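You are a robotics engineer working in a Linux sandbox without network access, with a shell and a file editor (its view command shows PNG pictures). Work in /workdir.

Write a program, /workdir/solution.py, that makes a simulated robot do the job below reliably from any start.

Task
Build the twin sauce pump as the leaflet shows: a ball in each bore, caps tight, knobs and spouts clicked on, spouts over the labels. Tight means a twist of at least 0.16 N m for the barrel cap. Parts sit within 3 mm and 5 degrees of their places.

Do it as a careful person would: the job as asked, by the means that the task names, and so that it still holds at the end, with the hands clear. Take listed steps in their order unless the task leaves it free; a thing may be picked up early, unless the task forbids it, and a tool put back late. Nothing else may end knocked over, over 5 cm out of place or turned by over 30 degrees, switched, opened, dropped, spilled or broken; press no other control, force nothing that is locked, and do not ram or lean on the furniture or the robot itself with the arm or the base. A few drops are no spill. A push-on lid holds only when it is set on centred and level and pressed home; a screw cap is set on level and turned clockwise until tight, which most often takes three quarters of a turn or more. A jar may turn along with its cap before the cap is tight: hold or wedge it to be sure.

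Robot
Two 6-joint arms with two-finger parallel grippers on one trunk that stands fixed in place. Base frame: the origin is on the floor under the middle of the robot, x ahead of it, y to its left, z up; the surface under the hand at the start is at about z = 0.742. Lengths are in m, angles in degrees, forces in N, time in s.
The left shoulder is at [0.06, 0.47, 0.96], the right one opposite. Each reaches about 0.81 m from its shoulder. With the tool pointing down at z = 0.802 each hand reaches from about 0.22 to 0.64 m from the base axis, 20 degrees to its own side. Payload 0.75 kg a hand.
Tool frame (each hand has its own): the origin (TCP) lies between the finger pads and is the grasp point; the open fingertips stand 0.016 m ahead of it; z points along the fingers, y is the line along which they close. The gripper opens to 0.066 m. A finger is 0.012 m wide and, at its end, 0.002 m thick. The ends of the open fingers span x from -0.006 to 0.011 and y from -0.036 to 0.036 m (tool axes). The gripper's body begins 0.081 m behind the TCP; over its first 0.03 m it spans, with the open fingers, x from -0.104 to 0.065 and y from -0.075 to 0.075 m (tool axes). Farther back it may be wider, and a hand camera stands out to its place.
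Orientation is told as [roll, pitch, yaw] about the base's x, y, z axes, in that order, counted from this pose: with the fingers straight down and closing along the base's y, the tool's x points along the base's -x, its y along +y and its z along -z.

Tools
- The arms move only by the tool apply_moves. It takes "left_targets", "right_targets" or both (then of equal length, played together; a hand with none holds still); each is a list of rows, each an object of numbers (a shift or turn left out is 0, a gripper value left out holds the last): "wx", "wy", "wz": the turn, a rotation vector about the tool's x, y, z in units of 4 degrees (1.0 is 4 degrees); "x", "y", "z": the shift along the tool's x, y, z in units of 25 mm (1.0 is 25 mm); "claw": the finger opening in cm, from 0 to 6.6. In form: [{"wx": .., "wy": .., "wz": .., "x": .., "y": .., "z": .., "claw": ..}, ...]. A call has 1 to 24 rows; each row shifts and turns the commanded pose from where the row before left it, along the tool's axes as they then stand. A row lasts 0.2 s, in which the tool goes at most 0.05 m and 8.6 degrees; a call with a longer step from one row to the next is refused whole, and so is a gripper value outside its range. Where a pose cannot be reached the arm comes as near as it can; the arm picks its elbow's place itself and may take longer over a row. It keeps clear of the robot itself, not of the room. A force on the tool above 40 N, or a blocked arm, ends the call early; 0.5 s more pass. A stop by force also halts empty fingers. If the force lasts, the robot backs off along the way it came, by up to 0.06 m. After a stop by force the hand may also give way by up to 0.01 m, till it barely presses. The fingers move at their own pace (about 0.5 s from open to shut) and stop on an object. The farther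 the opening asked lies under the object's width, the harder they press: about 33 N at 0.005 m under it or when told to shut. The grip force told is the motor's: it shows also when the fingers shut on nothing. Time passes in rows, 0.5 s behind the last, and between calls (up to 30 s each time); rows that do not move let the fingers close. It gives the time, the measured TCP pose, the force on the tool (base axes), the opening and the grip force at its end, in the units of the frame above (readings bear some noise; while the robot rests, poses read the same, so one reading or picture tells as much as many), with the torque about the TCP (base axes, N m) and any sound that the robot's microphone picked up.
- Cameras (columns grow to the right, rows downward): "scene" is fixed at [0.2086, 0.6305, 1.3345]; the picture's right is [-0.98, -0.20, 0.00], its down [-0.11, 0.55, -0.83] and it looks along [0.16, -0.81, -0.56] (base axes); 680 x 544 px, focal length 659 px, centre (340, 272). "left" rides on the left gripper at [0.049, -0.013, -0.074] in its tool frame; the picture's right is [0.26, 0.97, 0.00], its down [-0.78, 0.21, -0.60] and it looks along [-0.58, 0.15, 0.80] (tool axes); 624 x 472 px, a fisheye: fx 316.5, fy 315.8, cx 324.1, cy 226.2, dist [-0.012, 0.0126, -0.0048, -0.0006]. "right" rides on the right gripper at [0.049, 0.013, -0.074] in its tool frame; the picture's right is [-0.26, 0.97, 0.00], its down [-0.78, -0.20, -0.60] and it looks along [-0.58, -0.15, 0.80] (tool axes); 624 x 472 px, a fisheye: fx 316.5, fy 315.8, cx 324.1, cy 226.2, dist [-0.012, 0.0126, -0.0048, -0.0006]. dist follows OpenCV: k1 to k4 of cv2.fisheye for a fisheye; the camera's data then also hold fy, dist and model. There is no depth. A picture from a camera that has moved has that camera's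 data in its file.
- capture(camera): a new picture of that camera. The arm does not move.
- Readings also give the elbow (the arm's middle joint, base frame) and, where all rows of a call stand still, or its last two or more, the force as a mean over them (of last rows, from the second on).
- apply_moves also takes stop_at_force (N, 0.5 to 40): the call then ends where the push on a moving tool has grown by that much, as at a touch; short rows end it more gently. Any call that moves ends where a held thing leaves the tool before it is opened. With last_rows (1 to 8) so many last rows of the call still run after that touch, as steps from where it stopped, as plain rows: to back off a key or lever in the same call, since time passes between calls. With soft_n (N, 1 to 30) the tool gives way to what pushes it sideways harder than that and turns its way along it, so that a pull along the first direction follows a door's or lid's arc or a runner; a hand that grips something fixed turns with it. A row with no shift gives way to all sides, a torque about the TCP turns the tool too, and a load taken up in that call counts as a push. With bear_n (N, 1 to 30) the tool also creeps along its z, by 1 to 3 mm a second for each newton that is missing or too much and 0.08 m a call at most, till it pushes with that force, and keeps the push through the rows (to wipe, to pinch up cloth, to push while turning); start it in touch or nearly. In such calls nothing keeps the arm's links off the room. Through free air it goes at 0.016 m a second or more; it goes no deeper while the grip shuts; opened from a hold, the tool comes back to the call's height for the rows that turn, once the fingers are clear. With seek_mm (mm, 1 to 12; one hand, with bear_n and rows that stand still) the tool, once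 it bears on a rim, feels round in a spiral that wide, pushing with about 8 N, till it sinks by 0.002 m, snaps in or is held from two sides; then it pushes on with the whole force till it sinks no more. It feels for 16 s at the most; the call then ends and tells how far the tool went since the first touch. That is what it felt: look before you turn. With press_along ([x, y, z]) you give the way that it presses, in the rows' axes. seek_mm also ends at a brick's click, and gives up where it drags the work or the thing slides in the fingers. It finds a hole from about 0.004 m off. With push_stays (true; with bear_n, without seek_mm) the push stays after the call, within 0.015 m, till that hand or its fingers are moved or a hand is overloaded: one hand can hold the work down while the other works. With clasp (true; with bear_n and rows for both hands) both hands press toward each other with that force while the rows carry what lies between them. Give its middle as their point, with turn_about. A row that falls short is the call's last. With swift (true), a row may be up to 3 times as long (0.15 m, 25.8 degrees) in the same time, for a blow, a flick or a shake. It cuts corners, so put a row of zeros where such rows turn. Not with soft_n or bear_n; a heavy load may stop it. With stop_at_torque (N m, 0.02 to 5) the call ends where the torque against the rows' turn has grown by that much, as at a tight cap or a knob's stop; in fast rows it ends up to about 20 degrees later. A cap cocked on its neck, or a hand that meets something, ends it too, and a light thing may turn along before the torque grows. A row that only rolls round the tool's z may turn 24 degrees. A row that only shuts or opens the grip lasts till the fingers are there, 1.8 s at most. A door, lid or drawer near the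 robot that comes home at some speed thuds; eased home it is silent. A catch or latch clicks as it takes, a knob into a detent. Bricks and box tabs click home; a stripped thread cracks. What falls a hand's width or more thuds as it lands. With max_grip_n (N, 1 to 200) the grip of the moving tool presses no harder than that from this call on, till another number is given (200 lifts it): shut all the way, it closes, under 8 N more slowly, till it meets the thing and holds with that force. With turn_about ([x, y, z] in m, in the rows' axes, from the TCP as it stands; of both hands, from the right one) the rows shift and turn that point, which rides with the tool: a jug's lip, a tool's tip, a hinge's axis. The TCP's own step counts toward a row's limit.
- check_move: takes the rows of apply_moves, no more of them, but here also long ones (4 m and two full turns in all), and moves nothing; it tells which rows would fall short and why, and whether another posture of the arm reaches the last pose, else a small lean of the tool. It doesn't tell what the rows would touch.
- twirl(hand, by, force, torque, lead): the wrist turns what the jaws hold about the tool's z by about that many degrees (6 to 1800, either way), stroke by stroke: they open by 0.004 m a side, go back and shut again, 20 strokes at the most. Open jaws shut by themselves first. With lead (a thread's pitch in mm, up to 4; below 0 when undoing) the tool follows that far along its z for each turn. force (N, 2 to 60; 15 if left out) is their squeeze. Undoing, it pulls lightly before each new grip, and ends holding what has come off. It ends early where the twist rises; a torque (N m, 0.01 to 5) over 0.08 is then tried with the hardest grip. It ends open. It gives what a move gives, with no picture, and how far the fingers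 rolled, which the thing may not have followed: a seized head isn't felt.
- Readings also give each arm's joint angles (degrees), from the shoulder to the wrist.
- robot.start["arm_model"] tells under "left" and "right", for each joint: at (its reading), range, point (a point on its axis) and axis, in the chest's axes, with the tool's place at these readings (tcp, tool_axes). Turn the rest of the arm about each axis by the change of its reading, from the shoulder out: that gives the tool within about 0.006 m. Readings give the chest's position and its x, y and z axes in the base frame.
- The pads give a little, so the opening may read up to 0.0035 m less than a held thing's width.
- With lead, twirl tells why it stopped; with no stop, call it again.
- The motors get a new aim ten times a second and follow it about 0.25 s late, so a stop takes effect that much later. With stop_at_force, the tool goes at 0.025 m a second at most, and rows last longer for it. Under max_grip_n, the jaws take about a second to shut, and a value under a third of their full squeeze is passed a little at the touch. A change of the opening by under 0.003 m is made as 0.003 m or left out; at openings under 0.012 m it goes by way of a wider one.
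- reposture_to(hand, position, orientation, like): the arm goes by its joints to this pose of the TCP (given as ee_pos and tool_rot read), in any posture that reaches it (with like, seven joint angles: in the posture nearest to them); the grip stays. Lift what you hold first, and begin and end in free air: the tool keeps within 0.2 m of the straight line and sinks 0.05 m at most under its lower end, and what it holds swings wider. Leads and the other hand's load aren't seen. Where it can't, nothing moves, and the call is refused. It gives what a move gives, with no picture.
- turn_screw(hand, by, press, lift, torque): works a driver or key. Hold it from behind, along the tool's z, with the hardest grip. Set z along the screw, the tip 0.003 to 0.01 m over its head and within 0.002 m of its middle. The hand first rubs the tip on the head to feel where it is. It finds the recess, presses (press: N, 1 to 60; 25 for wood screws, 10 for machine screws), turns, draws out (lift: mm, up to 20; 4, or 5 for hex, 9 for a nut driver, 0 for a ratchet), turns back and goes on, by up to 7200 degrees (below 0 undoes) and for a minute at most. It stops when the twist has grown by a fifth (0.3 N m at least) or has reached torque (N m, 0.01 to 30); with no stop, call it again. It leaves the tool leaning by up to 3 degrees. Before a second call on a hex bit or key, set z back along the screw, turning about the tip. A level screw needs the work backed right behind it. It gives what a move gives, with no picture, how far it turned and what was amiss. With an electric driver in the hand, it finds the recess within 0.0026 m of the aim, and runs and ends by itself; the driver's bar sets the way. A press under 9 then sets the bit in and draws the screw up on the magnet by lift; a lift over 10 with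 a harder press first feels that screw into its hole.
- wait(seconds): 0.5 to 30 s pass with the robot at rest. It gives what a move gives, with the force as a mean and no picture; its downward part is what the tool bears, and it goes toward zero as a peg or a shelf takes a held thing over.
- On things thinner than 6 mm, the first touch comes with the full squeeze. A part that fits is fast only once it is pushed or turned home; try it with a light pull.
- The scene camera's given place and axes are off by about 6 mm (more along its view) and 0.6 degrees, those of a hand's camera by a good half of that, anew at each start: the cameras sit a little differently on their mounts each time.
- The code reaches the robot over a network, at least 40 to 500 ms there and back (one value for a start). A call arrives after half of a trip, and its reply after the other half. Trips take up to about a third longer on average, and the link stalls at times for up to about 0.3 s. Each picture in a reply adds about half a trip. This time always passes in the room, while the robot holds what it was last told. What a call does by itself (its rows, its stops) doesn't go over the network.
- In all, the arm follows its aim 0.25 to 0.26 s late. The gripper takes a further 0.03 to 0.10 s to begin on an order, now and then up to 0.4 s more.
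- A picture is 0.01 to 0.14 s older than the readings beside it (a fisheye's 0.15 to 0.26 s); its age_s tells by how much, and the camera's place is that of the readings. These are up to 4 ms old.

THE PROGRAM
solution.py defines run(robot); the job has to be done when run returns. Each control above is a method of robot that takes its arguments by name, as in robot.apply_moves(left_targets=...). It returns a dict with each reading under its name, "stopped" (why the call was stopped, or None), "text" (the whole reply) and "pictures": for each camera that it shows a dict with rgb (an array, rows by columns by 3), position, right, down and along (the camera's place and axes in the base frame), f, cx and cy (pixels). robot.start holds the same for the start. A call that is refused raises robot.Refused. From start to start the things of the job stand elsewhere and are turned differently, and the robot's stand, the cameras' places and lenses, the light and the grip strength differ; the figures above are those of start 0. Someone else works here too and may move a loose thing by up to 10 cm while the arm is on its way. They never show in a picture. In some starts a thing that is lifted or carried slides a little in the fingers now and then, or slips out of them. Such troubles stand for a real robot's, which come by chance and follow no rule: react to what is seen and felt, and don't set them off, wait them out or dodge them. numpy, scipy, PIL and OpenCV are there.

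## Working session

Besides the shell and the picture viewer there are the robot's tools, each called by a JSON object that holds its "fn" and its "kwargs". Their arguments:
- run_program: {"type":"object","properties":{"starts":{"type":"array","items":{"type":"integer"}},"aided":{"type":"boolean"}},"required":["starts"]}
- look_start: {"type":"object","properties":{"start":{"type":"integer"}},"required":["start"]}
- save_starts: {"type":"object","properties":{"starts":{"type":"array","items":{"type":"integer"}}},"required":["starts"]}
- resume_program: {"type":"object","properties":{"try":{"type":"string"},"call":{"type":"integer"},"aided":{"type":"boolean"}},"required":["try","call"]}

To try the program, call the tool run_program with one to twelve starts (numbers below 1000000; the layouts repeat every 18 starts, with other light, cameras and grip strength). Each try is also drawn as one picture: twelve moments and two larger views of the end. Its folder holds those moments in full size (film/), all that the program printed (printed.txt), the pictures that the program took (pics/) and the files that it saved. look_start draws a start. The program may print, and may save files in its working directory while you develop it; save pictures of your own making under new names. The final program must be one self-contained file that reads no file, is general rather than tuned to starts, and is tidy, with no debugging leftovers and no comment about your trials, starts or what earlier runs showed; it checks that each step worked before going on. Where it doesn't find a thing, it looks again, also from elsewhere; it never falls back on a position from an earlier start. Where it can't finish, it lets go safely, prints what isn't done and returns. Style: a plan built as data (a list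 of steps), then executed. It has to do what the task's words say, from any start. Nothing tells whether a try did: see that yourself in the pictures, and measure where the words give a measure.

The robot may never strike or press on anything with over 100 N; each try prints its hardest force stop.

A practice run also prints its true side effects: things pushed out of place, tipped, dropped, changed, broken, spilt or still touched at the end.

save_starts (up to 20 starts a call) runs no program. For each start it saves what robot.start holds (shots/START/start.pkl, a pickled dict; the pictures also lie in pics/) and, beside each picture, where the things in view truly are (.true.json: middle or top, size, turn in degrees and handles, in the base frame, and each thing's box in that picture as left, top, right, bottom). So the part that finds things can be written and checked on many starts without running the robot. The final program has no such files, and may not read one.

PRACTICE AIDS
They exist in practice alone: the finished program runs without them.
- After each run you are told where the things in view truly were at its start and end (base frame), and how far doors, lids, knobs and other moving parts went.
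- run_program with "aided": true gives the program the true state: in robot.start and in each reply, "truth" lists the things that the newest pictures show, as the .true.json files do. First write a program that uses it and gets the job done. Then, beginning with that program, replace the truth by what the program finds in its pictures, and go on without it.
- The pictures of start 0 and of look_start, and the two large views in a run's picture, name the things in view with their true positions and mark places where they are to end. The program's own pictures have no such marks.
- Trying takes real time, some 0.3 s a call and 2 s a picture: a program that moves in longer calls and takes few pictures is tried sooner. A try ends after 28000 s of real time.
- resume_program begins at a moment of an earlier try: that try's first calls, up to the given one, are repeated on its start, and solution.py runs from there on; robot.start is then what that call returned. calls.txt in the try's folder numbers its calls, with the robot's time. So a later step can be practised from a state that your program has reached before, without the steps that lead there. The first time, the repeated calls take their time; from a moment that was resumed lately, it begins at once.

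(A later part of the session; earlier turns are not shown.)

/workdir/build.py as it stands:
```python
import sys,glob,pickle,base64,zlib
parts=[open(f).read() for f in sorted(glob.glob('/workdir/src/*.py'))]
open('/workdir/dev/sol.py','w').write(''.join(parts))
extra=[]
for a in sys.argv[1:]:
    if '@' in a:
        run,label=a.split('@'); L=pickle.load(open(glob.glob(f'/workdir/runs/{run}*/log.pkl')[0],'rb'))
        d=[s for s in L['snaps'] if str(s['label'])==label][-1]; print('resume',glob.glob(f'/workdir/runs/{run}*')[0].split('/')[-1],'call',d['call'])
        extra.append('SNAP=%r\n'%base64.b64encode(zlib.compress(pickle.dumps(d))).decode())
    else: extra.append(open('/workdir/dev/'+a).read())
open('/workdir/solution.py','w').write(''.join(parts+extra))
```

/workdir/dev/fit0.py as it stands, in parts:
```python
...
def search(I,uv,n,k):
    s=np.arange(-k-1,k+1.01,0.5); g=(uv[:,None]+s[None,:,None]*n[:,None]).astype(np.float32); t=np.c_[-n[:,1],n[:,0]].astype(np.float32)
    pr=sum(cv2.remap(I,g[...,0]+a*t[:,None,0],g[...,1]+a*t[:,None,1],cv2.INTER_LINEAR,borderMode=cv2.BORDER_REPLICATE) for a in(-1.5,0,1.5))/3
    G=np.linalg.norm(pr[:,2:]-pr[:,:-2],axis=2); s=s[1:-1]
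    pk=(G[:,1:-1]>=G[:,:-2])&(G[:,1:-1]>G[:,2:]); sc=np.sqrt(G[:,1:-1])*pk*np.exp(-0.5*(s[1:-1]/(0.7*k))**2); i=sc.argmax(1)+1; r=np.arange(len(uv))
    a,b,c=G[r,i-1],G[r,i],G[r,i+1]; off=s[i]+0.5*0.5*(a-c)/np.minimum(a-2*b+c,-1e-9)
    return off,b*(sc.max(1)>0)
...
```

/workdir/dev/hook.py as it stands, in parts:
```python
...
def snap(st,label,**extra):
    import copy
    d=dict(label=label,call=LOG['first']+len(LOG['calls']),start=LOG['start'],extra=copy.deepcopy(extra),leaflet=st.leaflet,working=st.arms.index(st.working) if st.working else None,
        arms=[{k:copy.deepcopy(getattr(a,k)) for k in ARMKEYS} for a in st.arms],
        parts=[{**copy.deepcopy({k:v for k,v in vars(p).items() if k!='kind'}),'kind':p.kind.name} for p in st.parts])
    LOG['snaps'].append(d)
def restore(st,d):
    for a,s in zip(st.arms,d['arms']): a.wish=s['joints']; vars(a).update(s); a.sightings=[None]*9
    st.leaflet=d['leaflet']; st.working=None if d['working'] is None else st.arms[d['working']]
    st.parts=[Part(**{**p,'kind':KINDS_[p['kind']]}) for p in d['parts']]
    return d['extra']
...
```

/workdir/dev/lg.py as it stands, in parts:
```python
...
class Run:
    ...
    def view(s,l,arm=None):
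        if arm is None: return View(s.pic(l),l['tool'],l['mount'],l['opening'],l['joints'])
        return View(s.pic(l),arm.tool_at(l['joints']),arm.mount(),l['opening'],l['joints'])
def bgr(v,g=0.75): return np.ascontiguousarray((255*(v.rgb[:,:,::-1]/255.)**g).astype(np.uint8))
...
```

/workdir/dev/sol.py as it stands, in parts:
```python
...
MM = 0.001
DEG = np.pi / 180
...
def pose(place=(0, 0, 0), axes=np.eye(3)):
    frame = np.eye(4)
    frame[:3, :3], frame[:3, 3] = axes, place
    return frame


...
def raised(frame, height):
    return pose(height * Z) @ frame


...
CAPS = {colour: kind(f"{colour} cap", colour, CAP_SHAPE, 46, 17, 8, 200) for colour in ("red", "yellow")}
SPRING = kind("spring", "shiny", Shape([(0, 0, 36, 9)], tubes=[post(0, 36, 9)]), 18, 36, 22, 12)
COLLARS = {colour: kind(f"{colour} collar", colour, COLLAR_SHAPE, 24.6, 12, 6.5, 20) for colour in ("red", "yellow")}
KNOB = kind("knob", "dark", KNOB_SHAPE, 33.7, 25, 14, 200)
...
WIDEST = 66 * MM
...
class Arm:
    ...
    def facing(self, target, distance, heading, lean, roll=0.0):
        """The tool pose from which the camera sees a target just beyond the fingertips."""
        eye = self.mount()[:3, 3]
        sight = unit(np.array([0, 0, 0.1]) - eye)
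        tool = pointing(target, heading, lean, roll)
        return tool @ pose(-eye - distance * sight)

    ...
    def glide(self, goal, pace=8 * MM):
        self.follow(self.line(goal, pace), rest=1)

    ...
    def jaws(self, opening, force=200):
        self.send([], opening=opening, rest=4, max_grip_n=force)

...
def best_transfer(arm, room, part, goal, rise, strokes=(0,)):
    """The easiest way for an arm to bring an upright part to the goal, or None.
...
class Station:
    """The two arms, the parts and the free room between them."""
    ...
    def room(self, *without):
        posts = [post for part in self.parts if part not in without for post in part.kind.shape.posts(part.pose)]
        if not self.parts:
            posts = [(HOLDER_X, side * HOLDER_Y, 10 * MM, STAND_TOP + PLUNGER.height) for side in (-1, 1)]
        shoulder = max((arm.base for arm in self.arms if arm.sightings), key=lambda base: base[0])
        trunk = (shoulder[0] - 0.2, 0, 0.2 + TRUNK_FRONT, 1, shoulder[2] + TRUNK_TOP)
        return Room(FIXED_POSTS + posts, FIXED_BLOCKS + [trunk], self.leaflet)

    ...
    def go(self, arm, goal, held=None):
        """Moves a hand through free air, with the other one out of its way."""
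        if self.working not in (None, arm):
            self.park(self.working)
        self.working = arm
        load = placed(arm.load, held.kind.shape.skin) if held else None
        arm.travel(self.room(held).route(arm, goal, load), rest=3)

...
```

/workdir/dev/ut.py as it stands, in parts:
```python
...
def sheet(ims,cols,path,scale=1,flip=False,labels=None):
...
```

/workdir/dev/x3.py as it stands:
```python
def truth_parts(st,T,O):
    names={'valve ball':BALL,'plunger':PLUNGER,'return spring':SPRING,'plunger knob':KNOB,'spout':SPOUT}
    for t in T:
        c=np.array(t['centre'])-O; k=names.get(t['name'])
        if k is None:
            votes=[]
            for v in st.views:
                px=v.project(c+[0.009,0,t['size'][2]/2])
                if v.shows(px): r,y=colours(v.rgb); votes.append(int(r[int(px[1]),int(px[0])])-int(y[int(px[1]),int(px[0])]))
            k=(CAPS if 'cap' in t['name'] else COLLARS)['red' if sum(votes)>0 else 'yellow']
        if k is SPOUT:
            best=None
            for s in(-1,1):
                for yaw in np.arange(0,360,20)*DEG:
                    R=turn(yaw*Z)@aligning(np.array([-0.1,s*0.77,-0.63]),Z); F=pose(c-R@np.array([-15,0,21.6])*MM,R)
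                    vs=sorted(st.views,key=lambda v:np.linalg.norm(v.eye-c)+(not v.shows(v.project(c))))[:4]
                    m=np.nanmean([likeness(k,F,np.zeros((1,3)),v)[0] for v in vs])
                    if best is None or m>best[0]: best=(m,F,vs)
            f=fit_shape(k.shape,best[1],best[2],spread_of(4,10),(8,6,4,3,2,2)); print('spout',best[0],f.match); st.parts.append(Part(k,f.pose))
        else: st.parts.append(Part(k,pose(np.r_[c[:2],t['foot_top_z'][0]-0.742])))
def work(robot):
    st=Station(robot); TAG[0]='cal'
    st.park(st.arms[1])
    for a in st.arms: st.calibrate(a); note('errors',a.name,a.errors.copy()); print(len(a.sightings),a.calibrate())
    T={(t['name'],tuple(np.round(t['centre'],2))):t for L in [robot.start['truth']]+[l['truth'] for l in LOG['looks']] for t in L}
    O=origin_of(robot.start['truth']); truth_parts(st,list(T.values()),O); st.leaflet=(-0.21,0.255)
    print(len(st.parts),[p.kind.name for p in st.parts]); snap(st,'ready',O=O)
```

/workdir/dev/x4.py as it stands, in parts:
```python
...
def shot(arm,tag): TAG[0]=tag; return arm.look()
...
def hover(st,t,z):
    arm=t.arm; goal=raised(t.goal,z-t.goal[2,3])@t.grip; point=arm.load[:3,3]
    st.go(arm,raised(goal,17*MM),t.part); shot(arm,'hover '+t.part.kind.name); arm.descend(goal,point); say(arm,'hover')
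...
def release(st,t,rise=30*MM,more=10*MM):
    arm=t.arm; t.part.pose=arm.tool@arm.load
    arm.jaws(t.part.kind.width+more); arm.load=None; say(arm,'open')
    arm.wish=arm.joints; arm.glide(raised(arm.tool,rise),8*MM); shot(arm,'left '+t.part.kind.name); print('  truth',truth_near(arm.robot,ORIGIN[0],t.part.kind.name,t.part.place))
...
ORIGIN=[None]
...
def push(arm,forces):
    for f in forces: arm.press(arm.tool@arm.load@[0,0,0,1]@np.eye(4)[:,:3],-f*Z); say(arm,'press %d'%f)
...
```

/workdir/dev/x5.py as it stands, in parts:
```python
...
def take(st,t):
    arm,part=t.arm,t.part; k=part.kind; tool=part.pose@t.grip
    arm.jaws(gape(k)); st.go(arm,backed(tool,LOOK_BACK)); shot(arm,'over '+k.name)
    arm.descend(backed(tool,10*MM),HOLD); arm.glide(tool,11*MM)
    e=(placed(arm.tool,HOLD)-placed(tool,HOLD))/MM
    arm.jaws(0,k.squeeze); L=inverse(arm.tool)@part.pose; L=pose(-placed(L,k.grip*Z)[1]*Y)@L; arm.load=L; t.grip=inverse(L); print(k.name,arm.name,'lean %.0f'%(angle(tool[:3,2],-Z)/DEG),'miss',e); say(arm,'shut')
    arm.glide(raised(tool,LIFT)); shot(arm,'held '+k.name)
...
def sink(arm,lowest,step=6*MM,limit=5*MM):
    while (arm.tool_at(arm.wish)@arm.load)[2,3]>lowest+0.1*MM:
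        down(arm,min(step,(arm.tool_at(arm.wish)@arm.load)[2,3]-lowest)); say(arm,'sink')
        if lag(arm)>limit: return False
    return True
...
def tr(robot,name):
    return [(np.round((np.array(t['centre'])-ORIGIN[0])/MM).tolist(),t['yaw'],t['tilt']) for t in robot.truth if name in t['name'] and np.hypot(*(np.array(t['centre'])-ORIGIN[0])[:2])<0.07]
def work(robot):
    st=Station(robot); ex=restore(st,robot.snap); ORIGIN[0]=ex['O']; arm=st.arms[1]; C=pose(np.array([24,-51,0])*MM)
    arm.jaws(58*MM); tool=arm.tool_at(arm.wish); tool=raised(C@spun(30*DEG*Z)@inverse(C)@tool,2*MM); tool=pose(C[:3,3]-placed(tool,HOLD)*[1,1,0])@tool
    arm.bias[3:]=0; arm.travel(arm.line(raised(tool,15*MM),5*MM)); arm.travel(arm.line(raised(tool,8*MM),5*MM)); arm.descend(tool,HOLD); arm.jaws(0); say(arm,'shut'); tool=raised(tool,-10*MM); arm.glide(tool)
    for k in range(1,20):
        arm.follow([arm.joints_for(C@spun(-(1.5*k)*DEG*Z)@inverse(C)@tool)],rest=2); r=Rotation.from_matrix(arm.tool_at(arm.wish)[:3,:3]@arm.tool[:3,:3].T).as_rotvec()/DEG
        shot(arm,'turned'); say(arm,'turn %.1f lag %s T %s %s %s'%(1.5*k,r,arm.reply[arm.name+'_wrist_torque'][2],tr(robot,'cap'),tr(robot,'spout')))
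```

{"fn": "resume_program", "kwargs": {"try": "024_start0", "call": 435, "aided": true}}

```text
start 0: the program ran to its end; ended at 745 s after 48 calls; force stops 0; side effects: sauce cap1 is still touched; picture: runs/025_start0/film.png
truly, at the start (base frame, m): valve ball middle [0.321, 0.178, 0.749], turned -19.0 degrees; valve ball middle [0.617, -0.178, 0.749], turned 89.0 degrees; plunger middle [0.57, 0.155, 0.815], turned 90.0 degrees; return spring middle [0.398, 0.113, 0.76], turned 58.0 degrees; portion collar middle [0.298, -0.031, 0.748], turned 19.0 degrees; valve ball middle [0.508, 0.088, 0.749], turned 154.0 degrees; valve ball middle [0.343, -0.026, 0.749], turned 22.0 degrees; plunger middle [0.57, -0.335, 0.815], turned 90.0 degrees; return spring middle [0.609, -0.267, 0.76], turned 130.0 degrees; portion collar middle [0.47, -0.239, 0.748], turned 120.0 degrees; barrel cap middle [0.561, -0.053, 0.75], turned 80.0 degrees; plunger knob middle [0.338, -0.14, 0.754], turned -64.0 degrees; spout middle [0.339, 0.094, 0.754], turned -85.0 degrees; barrel cap middle [0.415, -0.348, 0.75], turned -5.0 degrees; plunger knob middle [0.348, -0.232, 0.754], turned 13.0 degrees; spout middle [0.293, -0.215, 0.754], turned 5.0 degrees
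truly, at the end (base frame, m): valve ball middle [0.428, -0.14, 0.761], turned 75.0 degrees; return spring middle [0.398, 0.113, 0.76], turned 58.0 degrees; portion collar middle [0.298, -0.031, 0.748], turned 19.0 degrees; plunger middle [0.474, -0.14, 0.833], turned 104.0 degrees; return spring middle [0.609, -0.267, 0.76], turned 130.0 degrees; portion collar middle [0.47, -0.239, 0.748], turned 120.0 degrees; barrel cap middle [0.561, -0.053, 0.75], turned 80.0 degrees; plunger knob middle [0.338, -0.14, 0.754], turned -64.0 degrees; spout middle [0.414, -0.04, 0.802], turned -88.0 degrees; barrel cap middle [0.474, -0.14, 0.825], turned 10.0 degrees; plunger knob middle [0.348, -0.232, 0.754], turned 13.0 degrees; spout middle [0.293, -0.215, 0.754], turned 5.0 degrees; twin pump body middle [0.449, -0.09, 0.785], turned -91.0 degrees; twin sauce pump leaflet middle [0.739, -0.09, 0.875], turned -90.0 degrees; juice beaker middle [0.575, -0.458, 0.778], turned 90.0 degrees; juice beaker middle [0.575, -0.538, 0.778], turned 90.0 degrees
0.09  0.02 -1.92] T 0.34 [([24.0, -50.0, 83.0], 16.0, 0)] [([-36.0, 50.0, 60.0], -88.0, 0)] [ 23.7 -50.9  76.5] w44.2 g33 dz 10.5 
  turn 6.0 lag [-0.1  -0.01 -2.42] T 0.34 [([24.0, -50.0, 83.0], 15.0, 0)] [([-36.0, 50.0, 60.0], -88.0, 0)] [ 23.7 -51.   76.5] w44.2 g33 dz 10.5 
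  turn 7.5 lag [-0.05  0.02 -2.12] T 0.27 [([24.0, -50.0, 83.0], 13.0, 0)] [([-36.0, 50.0, 60.0], -88.0, 0)] [ 23.7 -50.9  76.5] w44.2 g33 dz 10.5 
  turn 9.0 lag [-0.14  0.03 -2.02] T 0.32 [([24.0, -50.0, 83.0], 12.0, 0)] [([-36.0, 50.0, 60.0], -88.0, 0)] [ 23.7 -50.8  76.4] w44.2 g33 dz 10.4 
  turn 10.5 lag [-0.01  0.01 -1.93] T 0.33 [([24.0, -50.0, 83.0], 10.0, 0)] [([-36.0, 50.0, 60.0], -88.0, 0)] [ 23.7 -50.8  76.5] w44.2 g33 dz 10.5 
  turn 12.0 lag [ 0.05  0.08 -3.43] T 0.56 [([24.0, -50.0, 83.0], 10.0, 0)] [([-36.0, 50.0, 60.0], -88.0, 0)] [ 23.8 -50.8  76.5] w44.2 g33 dz 10.5 
  turn 13.5 lag [ 0.09  0.27 -4.03] T 0.64 [([24.0, -50.0, 83.0], 10.0, 0)] [([-36.0, 50.0, 60.0], -88.0, 0)] [ 23.9 -50.4  76.3] w44.2 g33 dz 10.3 
  turn 15.0 lag [ 0.09  0.26 -5.13] T 0.81 [([24.0, -50.0, 83.0], 10.0, 0)] [([-36.0, 50.0, 60.0], -88.0, 0)] [ 23.9 -50.3  76.3] w44.2 g33 dz 10.3 
  turn 16.5 lag [-0.    0.4  -4.73] T 0.75 [([24.0, -50.0, 83.0], 10.0, 0)] [([-36.0, 50.0, 60.0], -88.0, 0)] [ 24.2 -49.9  76.3] w44.3 g33 dz 10.3 
  turn 18.0 lag [-0.08  0.54 -3.92] T 0.6 [([24.0, -50.0, 83.0], 10.0, 0)] [([-36.0, 50.0, 60.0], -88.0, 0)] [ 24.8 -49.3  75.9] w44.5 g33 dz 9.9 
  turn 19.5 lag [-0.22  0.64 -4.12] T 0.6 [([24.0, -50.0, 83.0], 10.0, 0)] [([-36.0, 50.0, 60.0], -88.0, 0)] [ 25.2 -48.9  75.8] w44.8 g33 dz 9.9 
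  turn 21.0 lag [-0.29  0.82 -4.31] T 0.66 [([24.0, -50.0, 83.0], 10.0, 0)] [([-36.0, 50.0, 60.0], -88.0, 0)] [ 25.5 -48.9  75.7] w44.8 g33 dz 9.8 
  turn 22.5 lag [-0.34  0.7  -4.11] T 0.7 [([24.0, -50.0, 83.0], 10.0, 0)] [([-36.0, 50.0, 60.0], -88.0, 0)] [ 25.5 -48.9  75.5] w44.8 g33 dz 9.6 
  turn 24.0 lag [-0.47  0.8  -3.51] T 0.51 [([24.0, -50.0, 83.0], 10.0, 0)] [([-36.0, 50.0, 60.0], -88.0, 0)] [ 26.3 -48.3  75.3] w44.8 g33 dz 9.4 
  turn 25.5 lag [-0.3   0.89 -3.61] T 0.6 [([24.0, -50.0, 83.0], 10.0, 0)] [([-36.0, 50.0, 60.0], -88.0, 0)] [ 26.3 -48.3  75.2] w44.8 g33 dz 9.3 
  turn 27.0 lag [-0.41  1.   -3.  ] T 0.46 [([24.0, -50.0, 83.0], 10.0, 0)] [([-36.0, 50.0, 60.0], -88.0, 0)] [ 26.7 -48.2  75. ] w44.8 g33 dz 9.1 
  turn 28.5 lag [-0.47  0.92 -3.7 ] T 0.62 [([24.0, -50.0, 83.0], 10.0, 0)] [([-36.0, 50.0, 60.0], -88.0, 0)] [ 26.7 -48.2  75. ] w44.8 g33 dz 9.1
```

```bash
cd /workdir && cat runs/025*/printed.txt | cut -c1-170
```

```text
  shut [ 23.4 -51.1  76.6] w44.2 g33 dz 0.6 
  turn 1.5 lag [ 0.    0.06 -1.82] T 0.28 [([24.0, -50.0, 83.0], 19.0, 0)] [([-36.0, 50.0, 60.0], -88.0, 0)] [ 23.7 -51.1  76.5] w44.2 g33 dz 10.5 
  turn 3.0 lag [-0.09  0.06 -2.02] T 0.36 [([24.0, -50.0, 83.0], 17.0, 0)] [([-36.0, 50.0, 60.0], -88.0, 0)] [ 23.7 -51.   76.5] w44.2 g33 dz 10.5 
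  turn 4.5 lag [-0.09  0.02 -1.92] T 0.34 [([24.0, -50.0, 83.0], 16.0, 0)] [([-36.0, 50.0, 60.0], -88.0, 0)] [ 23.7 -50.9  76.5] w44.2 g33 dz 10.5 
  turn 6.0 lag [-0.1  -0.01 -2.42] T 0.34 [([24.0, -50.0, 83.0], 15.0, 0)] [([-36.0, 50.0, 60.0], -88.0, 0)] [ 23.7 -51.   76.5] w44.2 g33 dz 10.5 
  turn 7.5 lag [-0.05  0.02 -2.12] T 0.27 [([24.0, -50.0, 83.0], 13.0, 0)] [([-36.0, 50.0, 60.0], -88.0, 0)] [ 23.7 -50.9  76.5] w44.2 g33 dz 10.5 
  turn 9.0 lag [-0.14  0.03 -2.02] T 0.32 [([24.0, -50.0, 83.0], 12.0, 0)] [([-36.0, 50.0, 60.0], -88.0, 0)] [ 23.7 -50.8  76.4] w44.2 g33 dz 10.4 
  turn 10.5 lag [-0.01  0.01 -1.93] T 0.33 [([24.0, -50.0, 83.0], 10.0, 0)] [([-36.0, 50.0, 60.0], -88.0, 0)] [ 23.7 -50.8  76.5] w44.2 g33 dz 10.5 
  turn 12.0 lag [ 0.05  0.08 -3.43] T 0.56 [([24.0, -50.0, 83.0], 10.0, 0)] [([-36.0, 50.0, 60.0], -88.0, 0)] [ 23.8 -50.8  76.5] w44.2 g33 dz 10.5 
  turn 13.5 lag [ 0.09  0.27 -4.03] T 0.64 [([24.0, -50.0, 83.0], 10.0, 0)] [([-36.0, 50.0, 60.0], -88.0, 0)] [ 23.9 -50.4  76.3] w44.2 g33 dz 10.3 
  turn 15.0 lag [ 0.09  0.26 -5.13] T 0.81 [([24.0, -50.0, 83.0], 10.0, 0)] [([-36.0, 50.0, 60.0], -88.0, 0)] [ 23.9 -50.3  76.3] w44.2 g33 dz 10.3 
  turn 16.5 lag [-0.    0.4  -4.73] T 0.75 [([24.0, -50.0, 83.0], 10.0, 0)] [([-36.0, 50.0, 60.0], -88.0, 0)] [ 24.2 -49.9  76.3] w44.3 g33 dz 10.3 
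  turn 18.0 lag [-0.08  0.54 -3.92] T 0.6 [([24.0, -50.0, 83.0], 10.0, 0)] [([-36.0, 50.0, 60.0], -88.0, 0)] [ 24.8 -49.3  75.9] w44.5 g33 dz 9.9 
  turn 19.5 lag [-0.22  0.64 -4.12] T 0.6 [([24.0, -50.0, 83.0], 10.0, 0)] [([-36.0, 50.0, 60.0], -88.0, 0)] [ 25.2 -48.9  75.8] w44.8 g33 dz 9.9 
  turn 21.0 lag [-0.29  0.82 -4.31] T 0.66 [([24.0, -50.0, 83.0], 10.0, 0)] [([-36.0, 50.0, 60.0], -88.0, 0)] [ 25.5 -48.9  75.7] w44.8 g33 dz 9.8 
  turn 22.5 lag [-0.34  0.7  -4.11] T 0.7 [([24.0, -50.0, 83.0], 10.0, 0)] [([-36.0, 50.0, 60.0], -88.0, 0)] [ 25.5 -48.9  75.5] w44.8 g33 dz 9.6 
  turn 24.0 lag [-0.47  0.8  -3.51] T 0.51 [([24.0, -50.0, 83.0], 10.0, 0)] [([-36.0, 50.0, 60.0], -88.0, 0)] [ 26.3 -48.3  75.3] w44.8 g33 dz 9.4 
  turn 25.5 lag [-0.3   0.89 -3.61] T 0.6 [([24.0, -50.0, 83.0], 10.0, 0)] [([-36.0, 50.0, 60.0], -88.0, 0)] [ 26.3 -48.3  75.2] w44.8 g33 dz 9.3 
  turn 27.0 lag [-0.41  1.   -3.  ] T 0.46 [([24.0, -50.0, 83.0], 10.0, 0)] [([-36.0, 50.0, 60.0], -88.0, 0)] [ 26.7 -48.2  75. ] w44.8 g33 dz 9.1 
  turn 28.5 lag [-0.47  0.92 -3.7 ] T 0.62 [([24.0, -50.0, 83.0], 10.0, 0)] [([-36.0, 50.0, 60.0], -88.0, 0)] [ 26.7 -48.2  75. ] w44.8 g33 dz 9.1 
```

```bash
cd /workdir && python3 - <<'E'
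s=open('dev/x5.py').read()
s=s[:s.index('def work')]+'''
def onrod(st,kind,z,x=24.3,y=-50.3):
    goal=pose(np.array([x,y,z])*MM); near=[p for p in st.parts if p.built and np.linalg.norm(p.pose[:2,3]-goal[:2,3])<0.01]
    ts=[best_transfer(a,st.room(p,*near),p,goal,0.175-goal[2,3]) for p in st.parts if p.kind is kind and not p.built for a in st.arms]; t=min([t for t in ts if t],key=lambda t:t.cost); arm=t.arm
    take(st,t); hover(st,t,157*MM); shot(arm,'above'); sink(arm,z*MM,8*MM if kind is not KNOB else 3*MM); shot(arm,'on')
    if kind is KNOB: push(arm,(4,8,12,16,20,24,0))
    release(st,t,0.16-z*MM); t.part.built=True; t.part.pose=goal
def work(robot):
    st=Station(robot); ex=restore(st,robot.snap); ORIGIN[0]=ex['O']; arm=st.arms[1]
    arm.jaws(60*MM); arm.load=None; arm.bias[3:]=0; arm.glide(raised(arm.tool,90*MM))
    for p in st.parts:
        if p.kind is CAPS['yellow']: p.pose=pose(np.array([24,-50,74])*MM)
    onrod(st,SPRING,92); onrod(st,COLLARS['yellow'],128); snap(st,'collar',**ex); onrod(st,KNOB,135); snap(st,'knob',**ex)
    arm.jaws(WIDEST); g=arm.facing(np.array([24,-50,120])*MM,0.16,0.9,45*DEG); st.go(arm,g); shot(arm,'end')
    print([tr(robot,n) for n in ('spring','collar','knob','plunger')])
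'''
open('dev/x5.py','w').write(s)
E
python3 build.py hook.py x4.py x5.py 024_start0@tight
```

```text
resume 024_start0 call 435
```

{"fn": "resume_program", "kwargs": {"try": "024_start0", "call": 435, "aided": true}}

```text
start 0: the program ran to its end; ended at 826 s after 92 calls; force stops 0; side effects: none; picture: runs/026_start0/film.png
truly, at the start (base frame, m): valve ball middle [0.321, 0.178, 0.749], turned -19.0 degrees; valve ball middle [0.617, -0.178, 0.749], turned 89.0 degrees; plunger middle [0.57, 0.155, 0.815], turned 90.0 degrees; return spring middle [0.398, 0.113, 0.76], turned 58.0 degrees; portion collar middle [0.298, -0.031, 0.748], turned 19.0 degrees; valve ball middle [0.508, 0.088, 0.749], turned 154.0 degrees; valve ball middle [0.343, -0.026, 0.749], turned 22.0 degrees; plunger middle [0.57, -0.335, 0.815], turned 90.0 degrees; return spring middle [0.609, -0.267, 0.76], turned 130.0 degrees; portion collar middle [0.47, -0.239, 0.748], turned 120.0 degrees; barrel cap middle [0.561, -0.053, 0.75], turned 80.0 degrees; plunger knob middle [0.338, -0.14, 0.754], turned -64.0 degrees; spout middle [0.339, 0.094, 0.754], turned -85.0 degrees; barrel cap middle [0.415, -0.348, 0.75], turned -5.0 degrees; plunger knob middle [0.348, -0.232, 0.754], turned 13.0 degrees; spout middle [0.293, -0.215, 0.754], turned 5.0 degrees
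truly, at the end (base frame, m): plunger middle [0.475, -0.04, 0.833], turned 80.0 degrees; return spring middle [0.398, 0.113, 0.76], turned 58.0 degrees; portion collar middle [0.298, -0.031, 0.748], turned 19.0 degrees; plunger middle [0.474, -0.14, 0.833], turned 105.0 degrees; return spring middle [0.475, -0.141, 0.851], turned 177.0 degrees; portion collar middle [0.474, -0.14, 0.875], turned 105.0 degrees; barrel cap middle [0.561, -0.053, 0.75], turned 80.0 degrees; plunger knob middle [0.474, -0.14, 0.897], turned -78.0 degrees; spout middle [0.414, -0.04, 0.802], turned -88.0 degrees; barrel cap middle [0.474, -0.14, 0.825], turned 19.0 degrees; spout middle [0.293, -0.215, 0.754], turned 5.0 degrees; twin pump body middle [0.449, -0.09, 0.785], turned -90.0 degrees; twin sauce pump leaflet middle [0.739, -0.09, 0.875], turned -90.0 degrees; juice beaker middle [0.575, -0.458, 0.778], turned 90.0 degrees
spring right lean 10 miss [-0.47  0.57 -1.96]
  shut [ 159.  -176.7    0. ] w17.8 g10 dz -2.9 
  hover [ 24.4 -50.1 158.5] w17.8 g10 dz 1.5 
  sink [ 24.4 -51.1 150.8] w17.8 g10 dz 1.8 
  sink [ 24.2 -51.4 143.2] w17.8 g10 dz 2.2 
  sink [ 24.9 -50.6 134.7] w17.8 g10 dz 1.7 
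  sink [ 24.7 -50.8 127.3] w17.8 g10 dz 2.3 
  sink [ 25.4 -50.2 119.9] w17.8 g10 dz 2.9 
  sink [ 25.6 -50.1 111. ] w17.8 g10 dz 2.0 
  sink [ 25.5 -50.  103.1] w17.8 g10 dz 2.1 
  sink [ 25.4 -50.2  94.4] w17.8 g10 dz 1.4 
  sink [ 25.3 -50.9  92.9] w17.8 g10 dz 0.9 
  open [ 25.7 -50.3 111.4] w27.7 g0 dz 0.4 
  truth [ 25. -51. 109.] z[ 91. 127.] tilt 0 yaw 177.0
yellow collar right lean 0 miss [-0.6   0.25  0.4 ]
  shut [  20.2 -149.2    0. ] w23.2 g19 dz -0.1 
  hover [ 23.8 -50.4 158.5] w23.2 g20 dz 1.6 
  sink [ 24.6 -49.9 149.5] w23.2 g19 dz 0.6 
  sink [ 24.6 -50.5 140.7] w23.2 g20 dz -0.3 
  sink [ 25.2 -50.1 134.1] w23.2 g19 dz 1.1 
  sink [ 25.4 -49.9 129.2] w23.2 g20 dz 1.2 
  open [ 24.9 -50.4 135.1] w34.2 g0 dz 0.7 
  truth [ 25. -50. 133.] z[127. 139.] tilt 0 yaw 105.0
knob right lean 0 miss [-1.03 -0.41 -0.78]
  shut [-112.2  -49.8   -0. ] w31.9 g33 dz -0.9 
  hover [ 24.3 -50.6 154.3] w31.9 g32 dz -2.7 
  sink [ 23.4 -51.2 151.6] w31.9 g33 dz -2.4 
  sink [ 23.5 -50.9 150.6] w31.9 g33 dz -0.4 
  sink [ 24.2 -50.  148. ] w31.9 g33 dz 0.0 
  sink [ 24.2 -50.2 145.5] w31.9 g33 dz 0.5 
  sink [ 24.6 -49.9 143.9] w31.9 g33 dz 1.9 
  sink [ 25.1 -49.3 143.8] w31.9 g33 dz 4.9 
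  sink [ 25.6 -49.2 143.6] w31.8 g33 dz 7.6 
  press 4 [ 25.5 -49.2 143.6] w31.8 g33 dz 7.6 
  press 8 [ 25.3 -49.3 143.6] w31.8 g32 dz 7.6 
  press 12 [ 25.5 -49.2 143.4] w31.8 g33 dz 7.4 
  press 16 [ 25.2 -49.5 142.7] w31.8 g32 dz 6.7 heard: snap
  press 20 [ 25.3 -49.4 142.6] w31.8 g32 dz 6.6 
  press 24 [ 25.7 -49.3 142.2] w31.8 g33 dz 6.3 
  press 0 [ 25.7 -48.9 142.2] w31.8 g32 dz 6.3 
  open [ 24.6 -49.5 155.3] w43.8 g0 dz 6.3 
  truth [ 24. -50. 155.] z[143. 168.] tilt 0 yaw -78.0
[[([25.0, -51.0, 109.0], 177.0, 0)], [([24.0, -50.0, 133.0], 105.0, 0)], [([24.0, -50.0, 155.0], -78.0, 0)], [([25.0, 50.0, 91.0], 80.0, 0), ([24.0, -50.0, 91.0], 105.0, 0), ([24.0, -50.0, 155.0], -78.0, 0)]]
```

```bash
cd /workdir/dev && python3 - <<'E'
from lg import *
R=Run('026'); L=[l for i,l in enumerate(R.looks) if l['tag'].split()[0] in('over','held','on','end','left')]
ut.sheet([bgr(R.view(l))[40:400,110:530] for l in L],5,'/workdir/tmp/a.png',0.8,True,[l['tag'] for l in L])
print(R.calls[-12][2]['text'][-300:]); print([k for k in R.calls[-12][2]])
for c in R.calls:
    if 'snap' in c[2]['text']: print({k:v for k,v in c[2].items() if k not in('text','truth') and 'left' not in k})
E
```

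```text
18
right_grasp_force: 32.4
right_joint angles: [38.5, 40.1, 0.0, 57.6, -0.9, 83.2, 3.6]
right_elbow: [0.247, -0.321, 1.1508]
right joints allow a turn about the tool's z of: [170.0, -170.0]
chest position: [-0.0001, -0.0, 0.9598]
chest axes: [[1.0, 0.0, 0.0003], [0.0, 1.0, 0.0], [-0.0003, 0.0, 1.0]]
['stopped', 'text', 'time_s', 'left_ee_pos', 'left_tool_rot', 'left_ft_force', 'left_mean force', 'left_wrist_torque', 'left_grip_width', 'left_grasp_force', 'left_joint angles', 'left_elbow', 'right_ee_pos', 'right_tool_rot', 'right_ft_force', 'right_mean force', 'right_wrist_torque', 'right_grip_width', 'right_grasp_force', 'right_joint angles', 'right_elbow', "right joints allow a turn about the tool's z of", 'chest position', 'chest axes', 'truth']
{'stopped': None, 'time_s': 810.6, 'right_ee_pos': [0.479, -0.1412, 0.9101], 'right_tool_rot': [-0.9, 0.8, 34.8], 'right_ft_force': [-9.9, -8.4, 18.7], 'right_mean force': [-10.42, -8.23, 18.32], 'right_wrist_torque': [0.13, -0.16, -0.01], 'right_grip_width': 0.0318, 'right_grasp_force': 32.5, 'right_joint angles': [38.4, 40.0, 0.0, 58.0, -0.8, 82.9, 3.6], 'right_elbow': [0.2471, -0.3218, 1.1519], "right joints allow a turn about the tool's z of": [170.0, -170.0], 'chest position': [-0.0002, 0.0001, 0.9598], 'chest axes': [[1.0, 0.0, 0.0004], [0.0, 1.0, -0.0001], [-0.0004, 0.0001, 1.0]], 'heard': 'snap'}
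```

View /workdir/tmp/a.png

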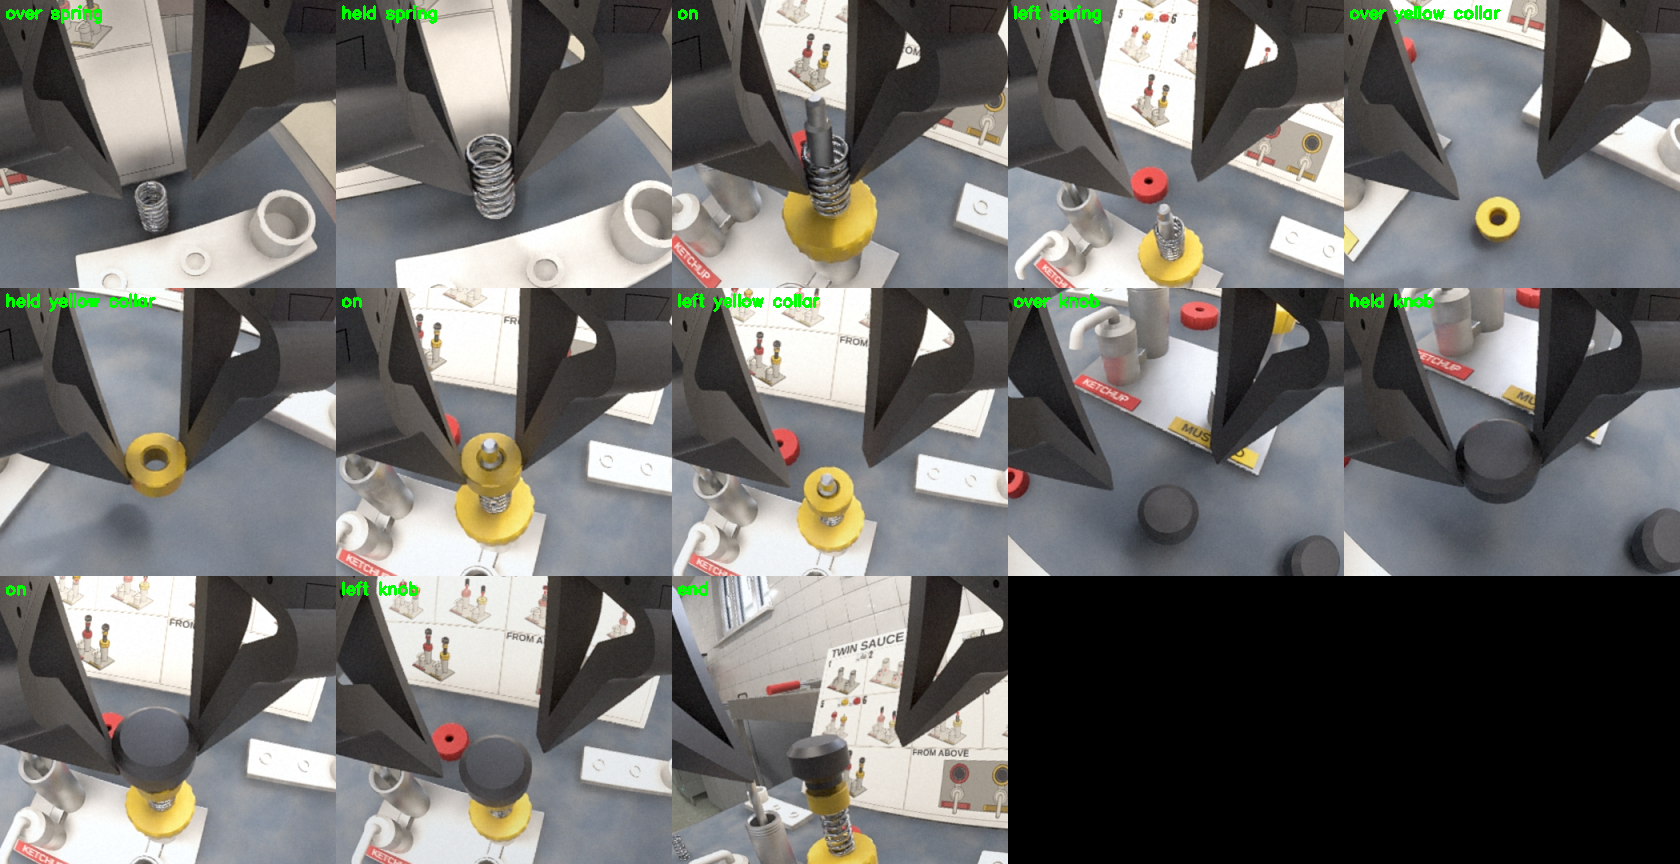

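```bash
cd /workdir && sed -i "s/; print(len(a.sightings),a.calibrate())/; print(len(a.sightings),end=' ')/; s/; print('spout',best\[0\],f.match)/; print('%.2f'%f.match,end=' ')/; s/print(len(st.parts),\[p.kind.name for p in st.parts\])/print(len(st.parts))/" dev/x3.py && python3 build.py hook.py x3.py
```

```text
(no output)
```

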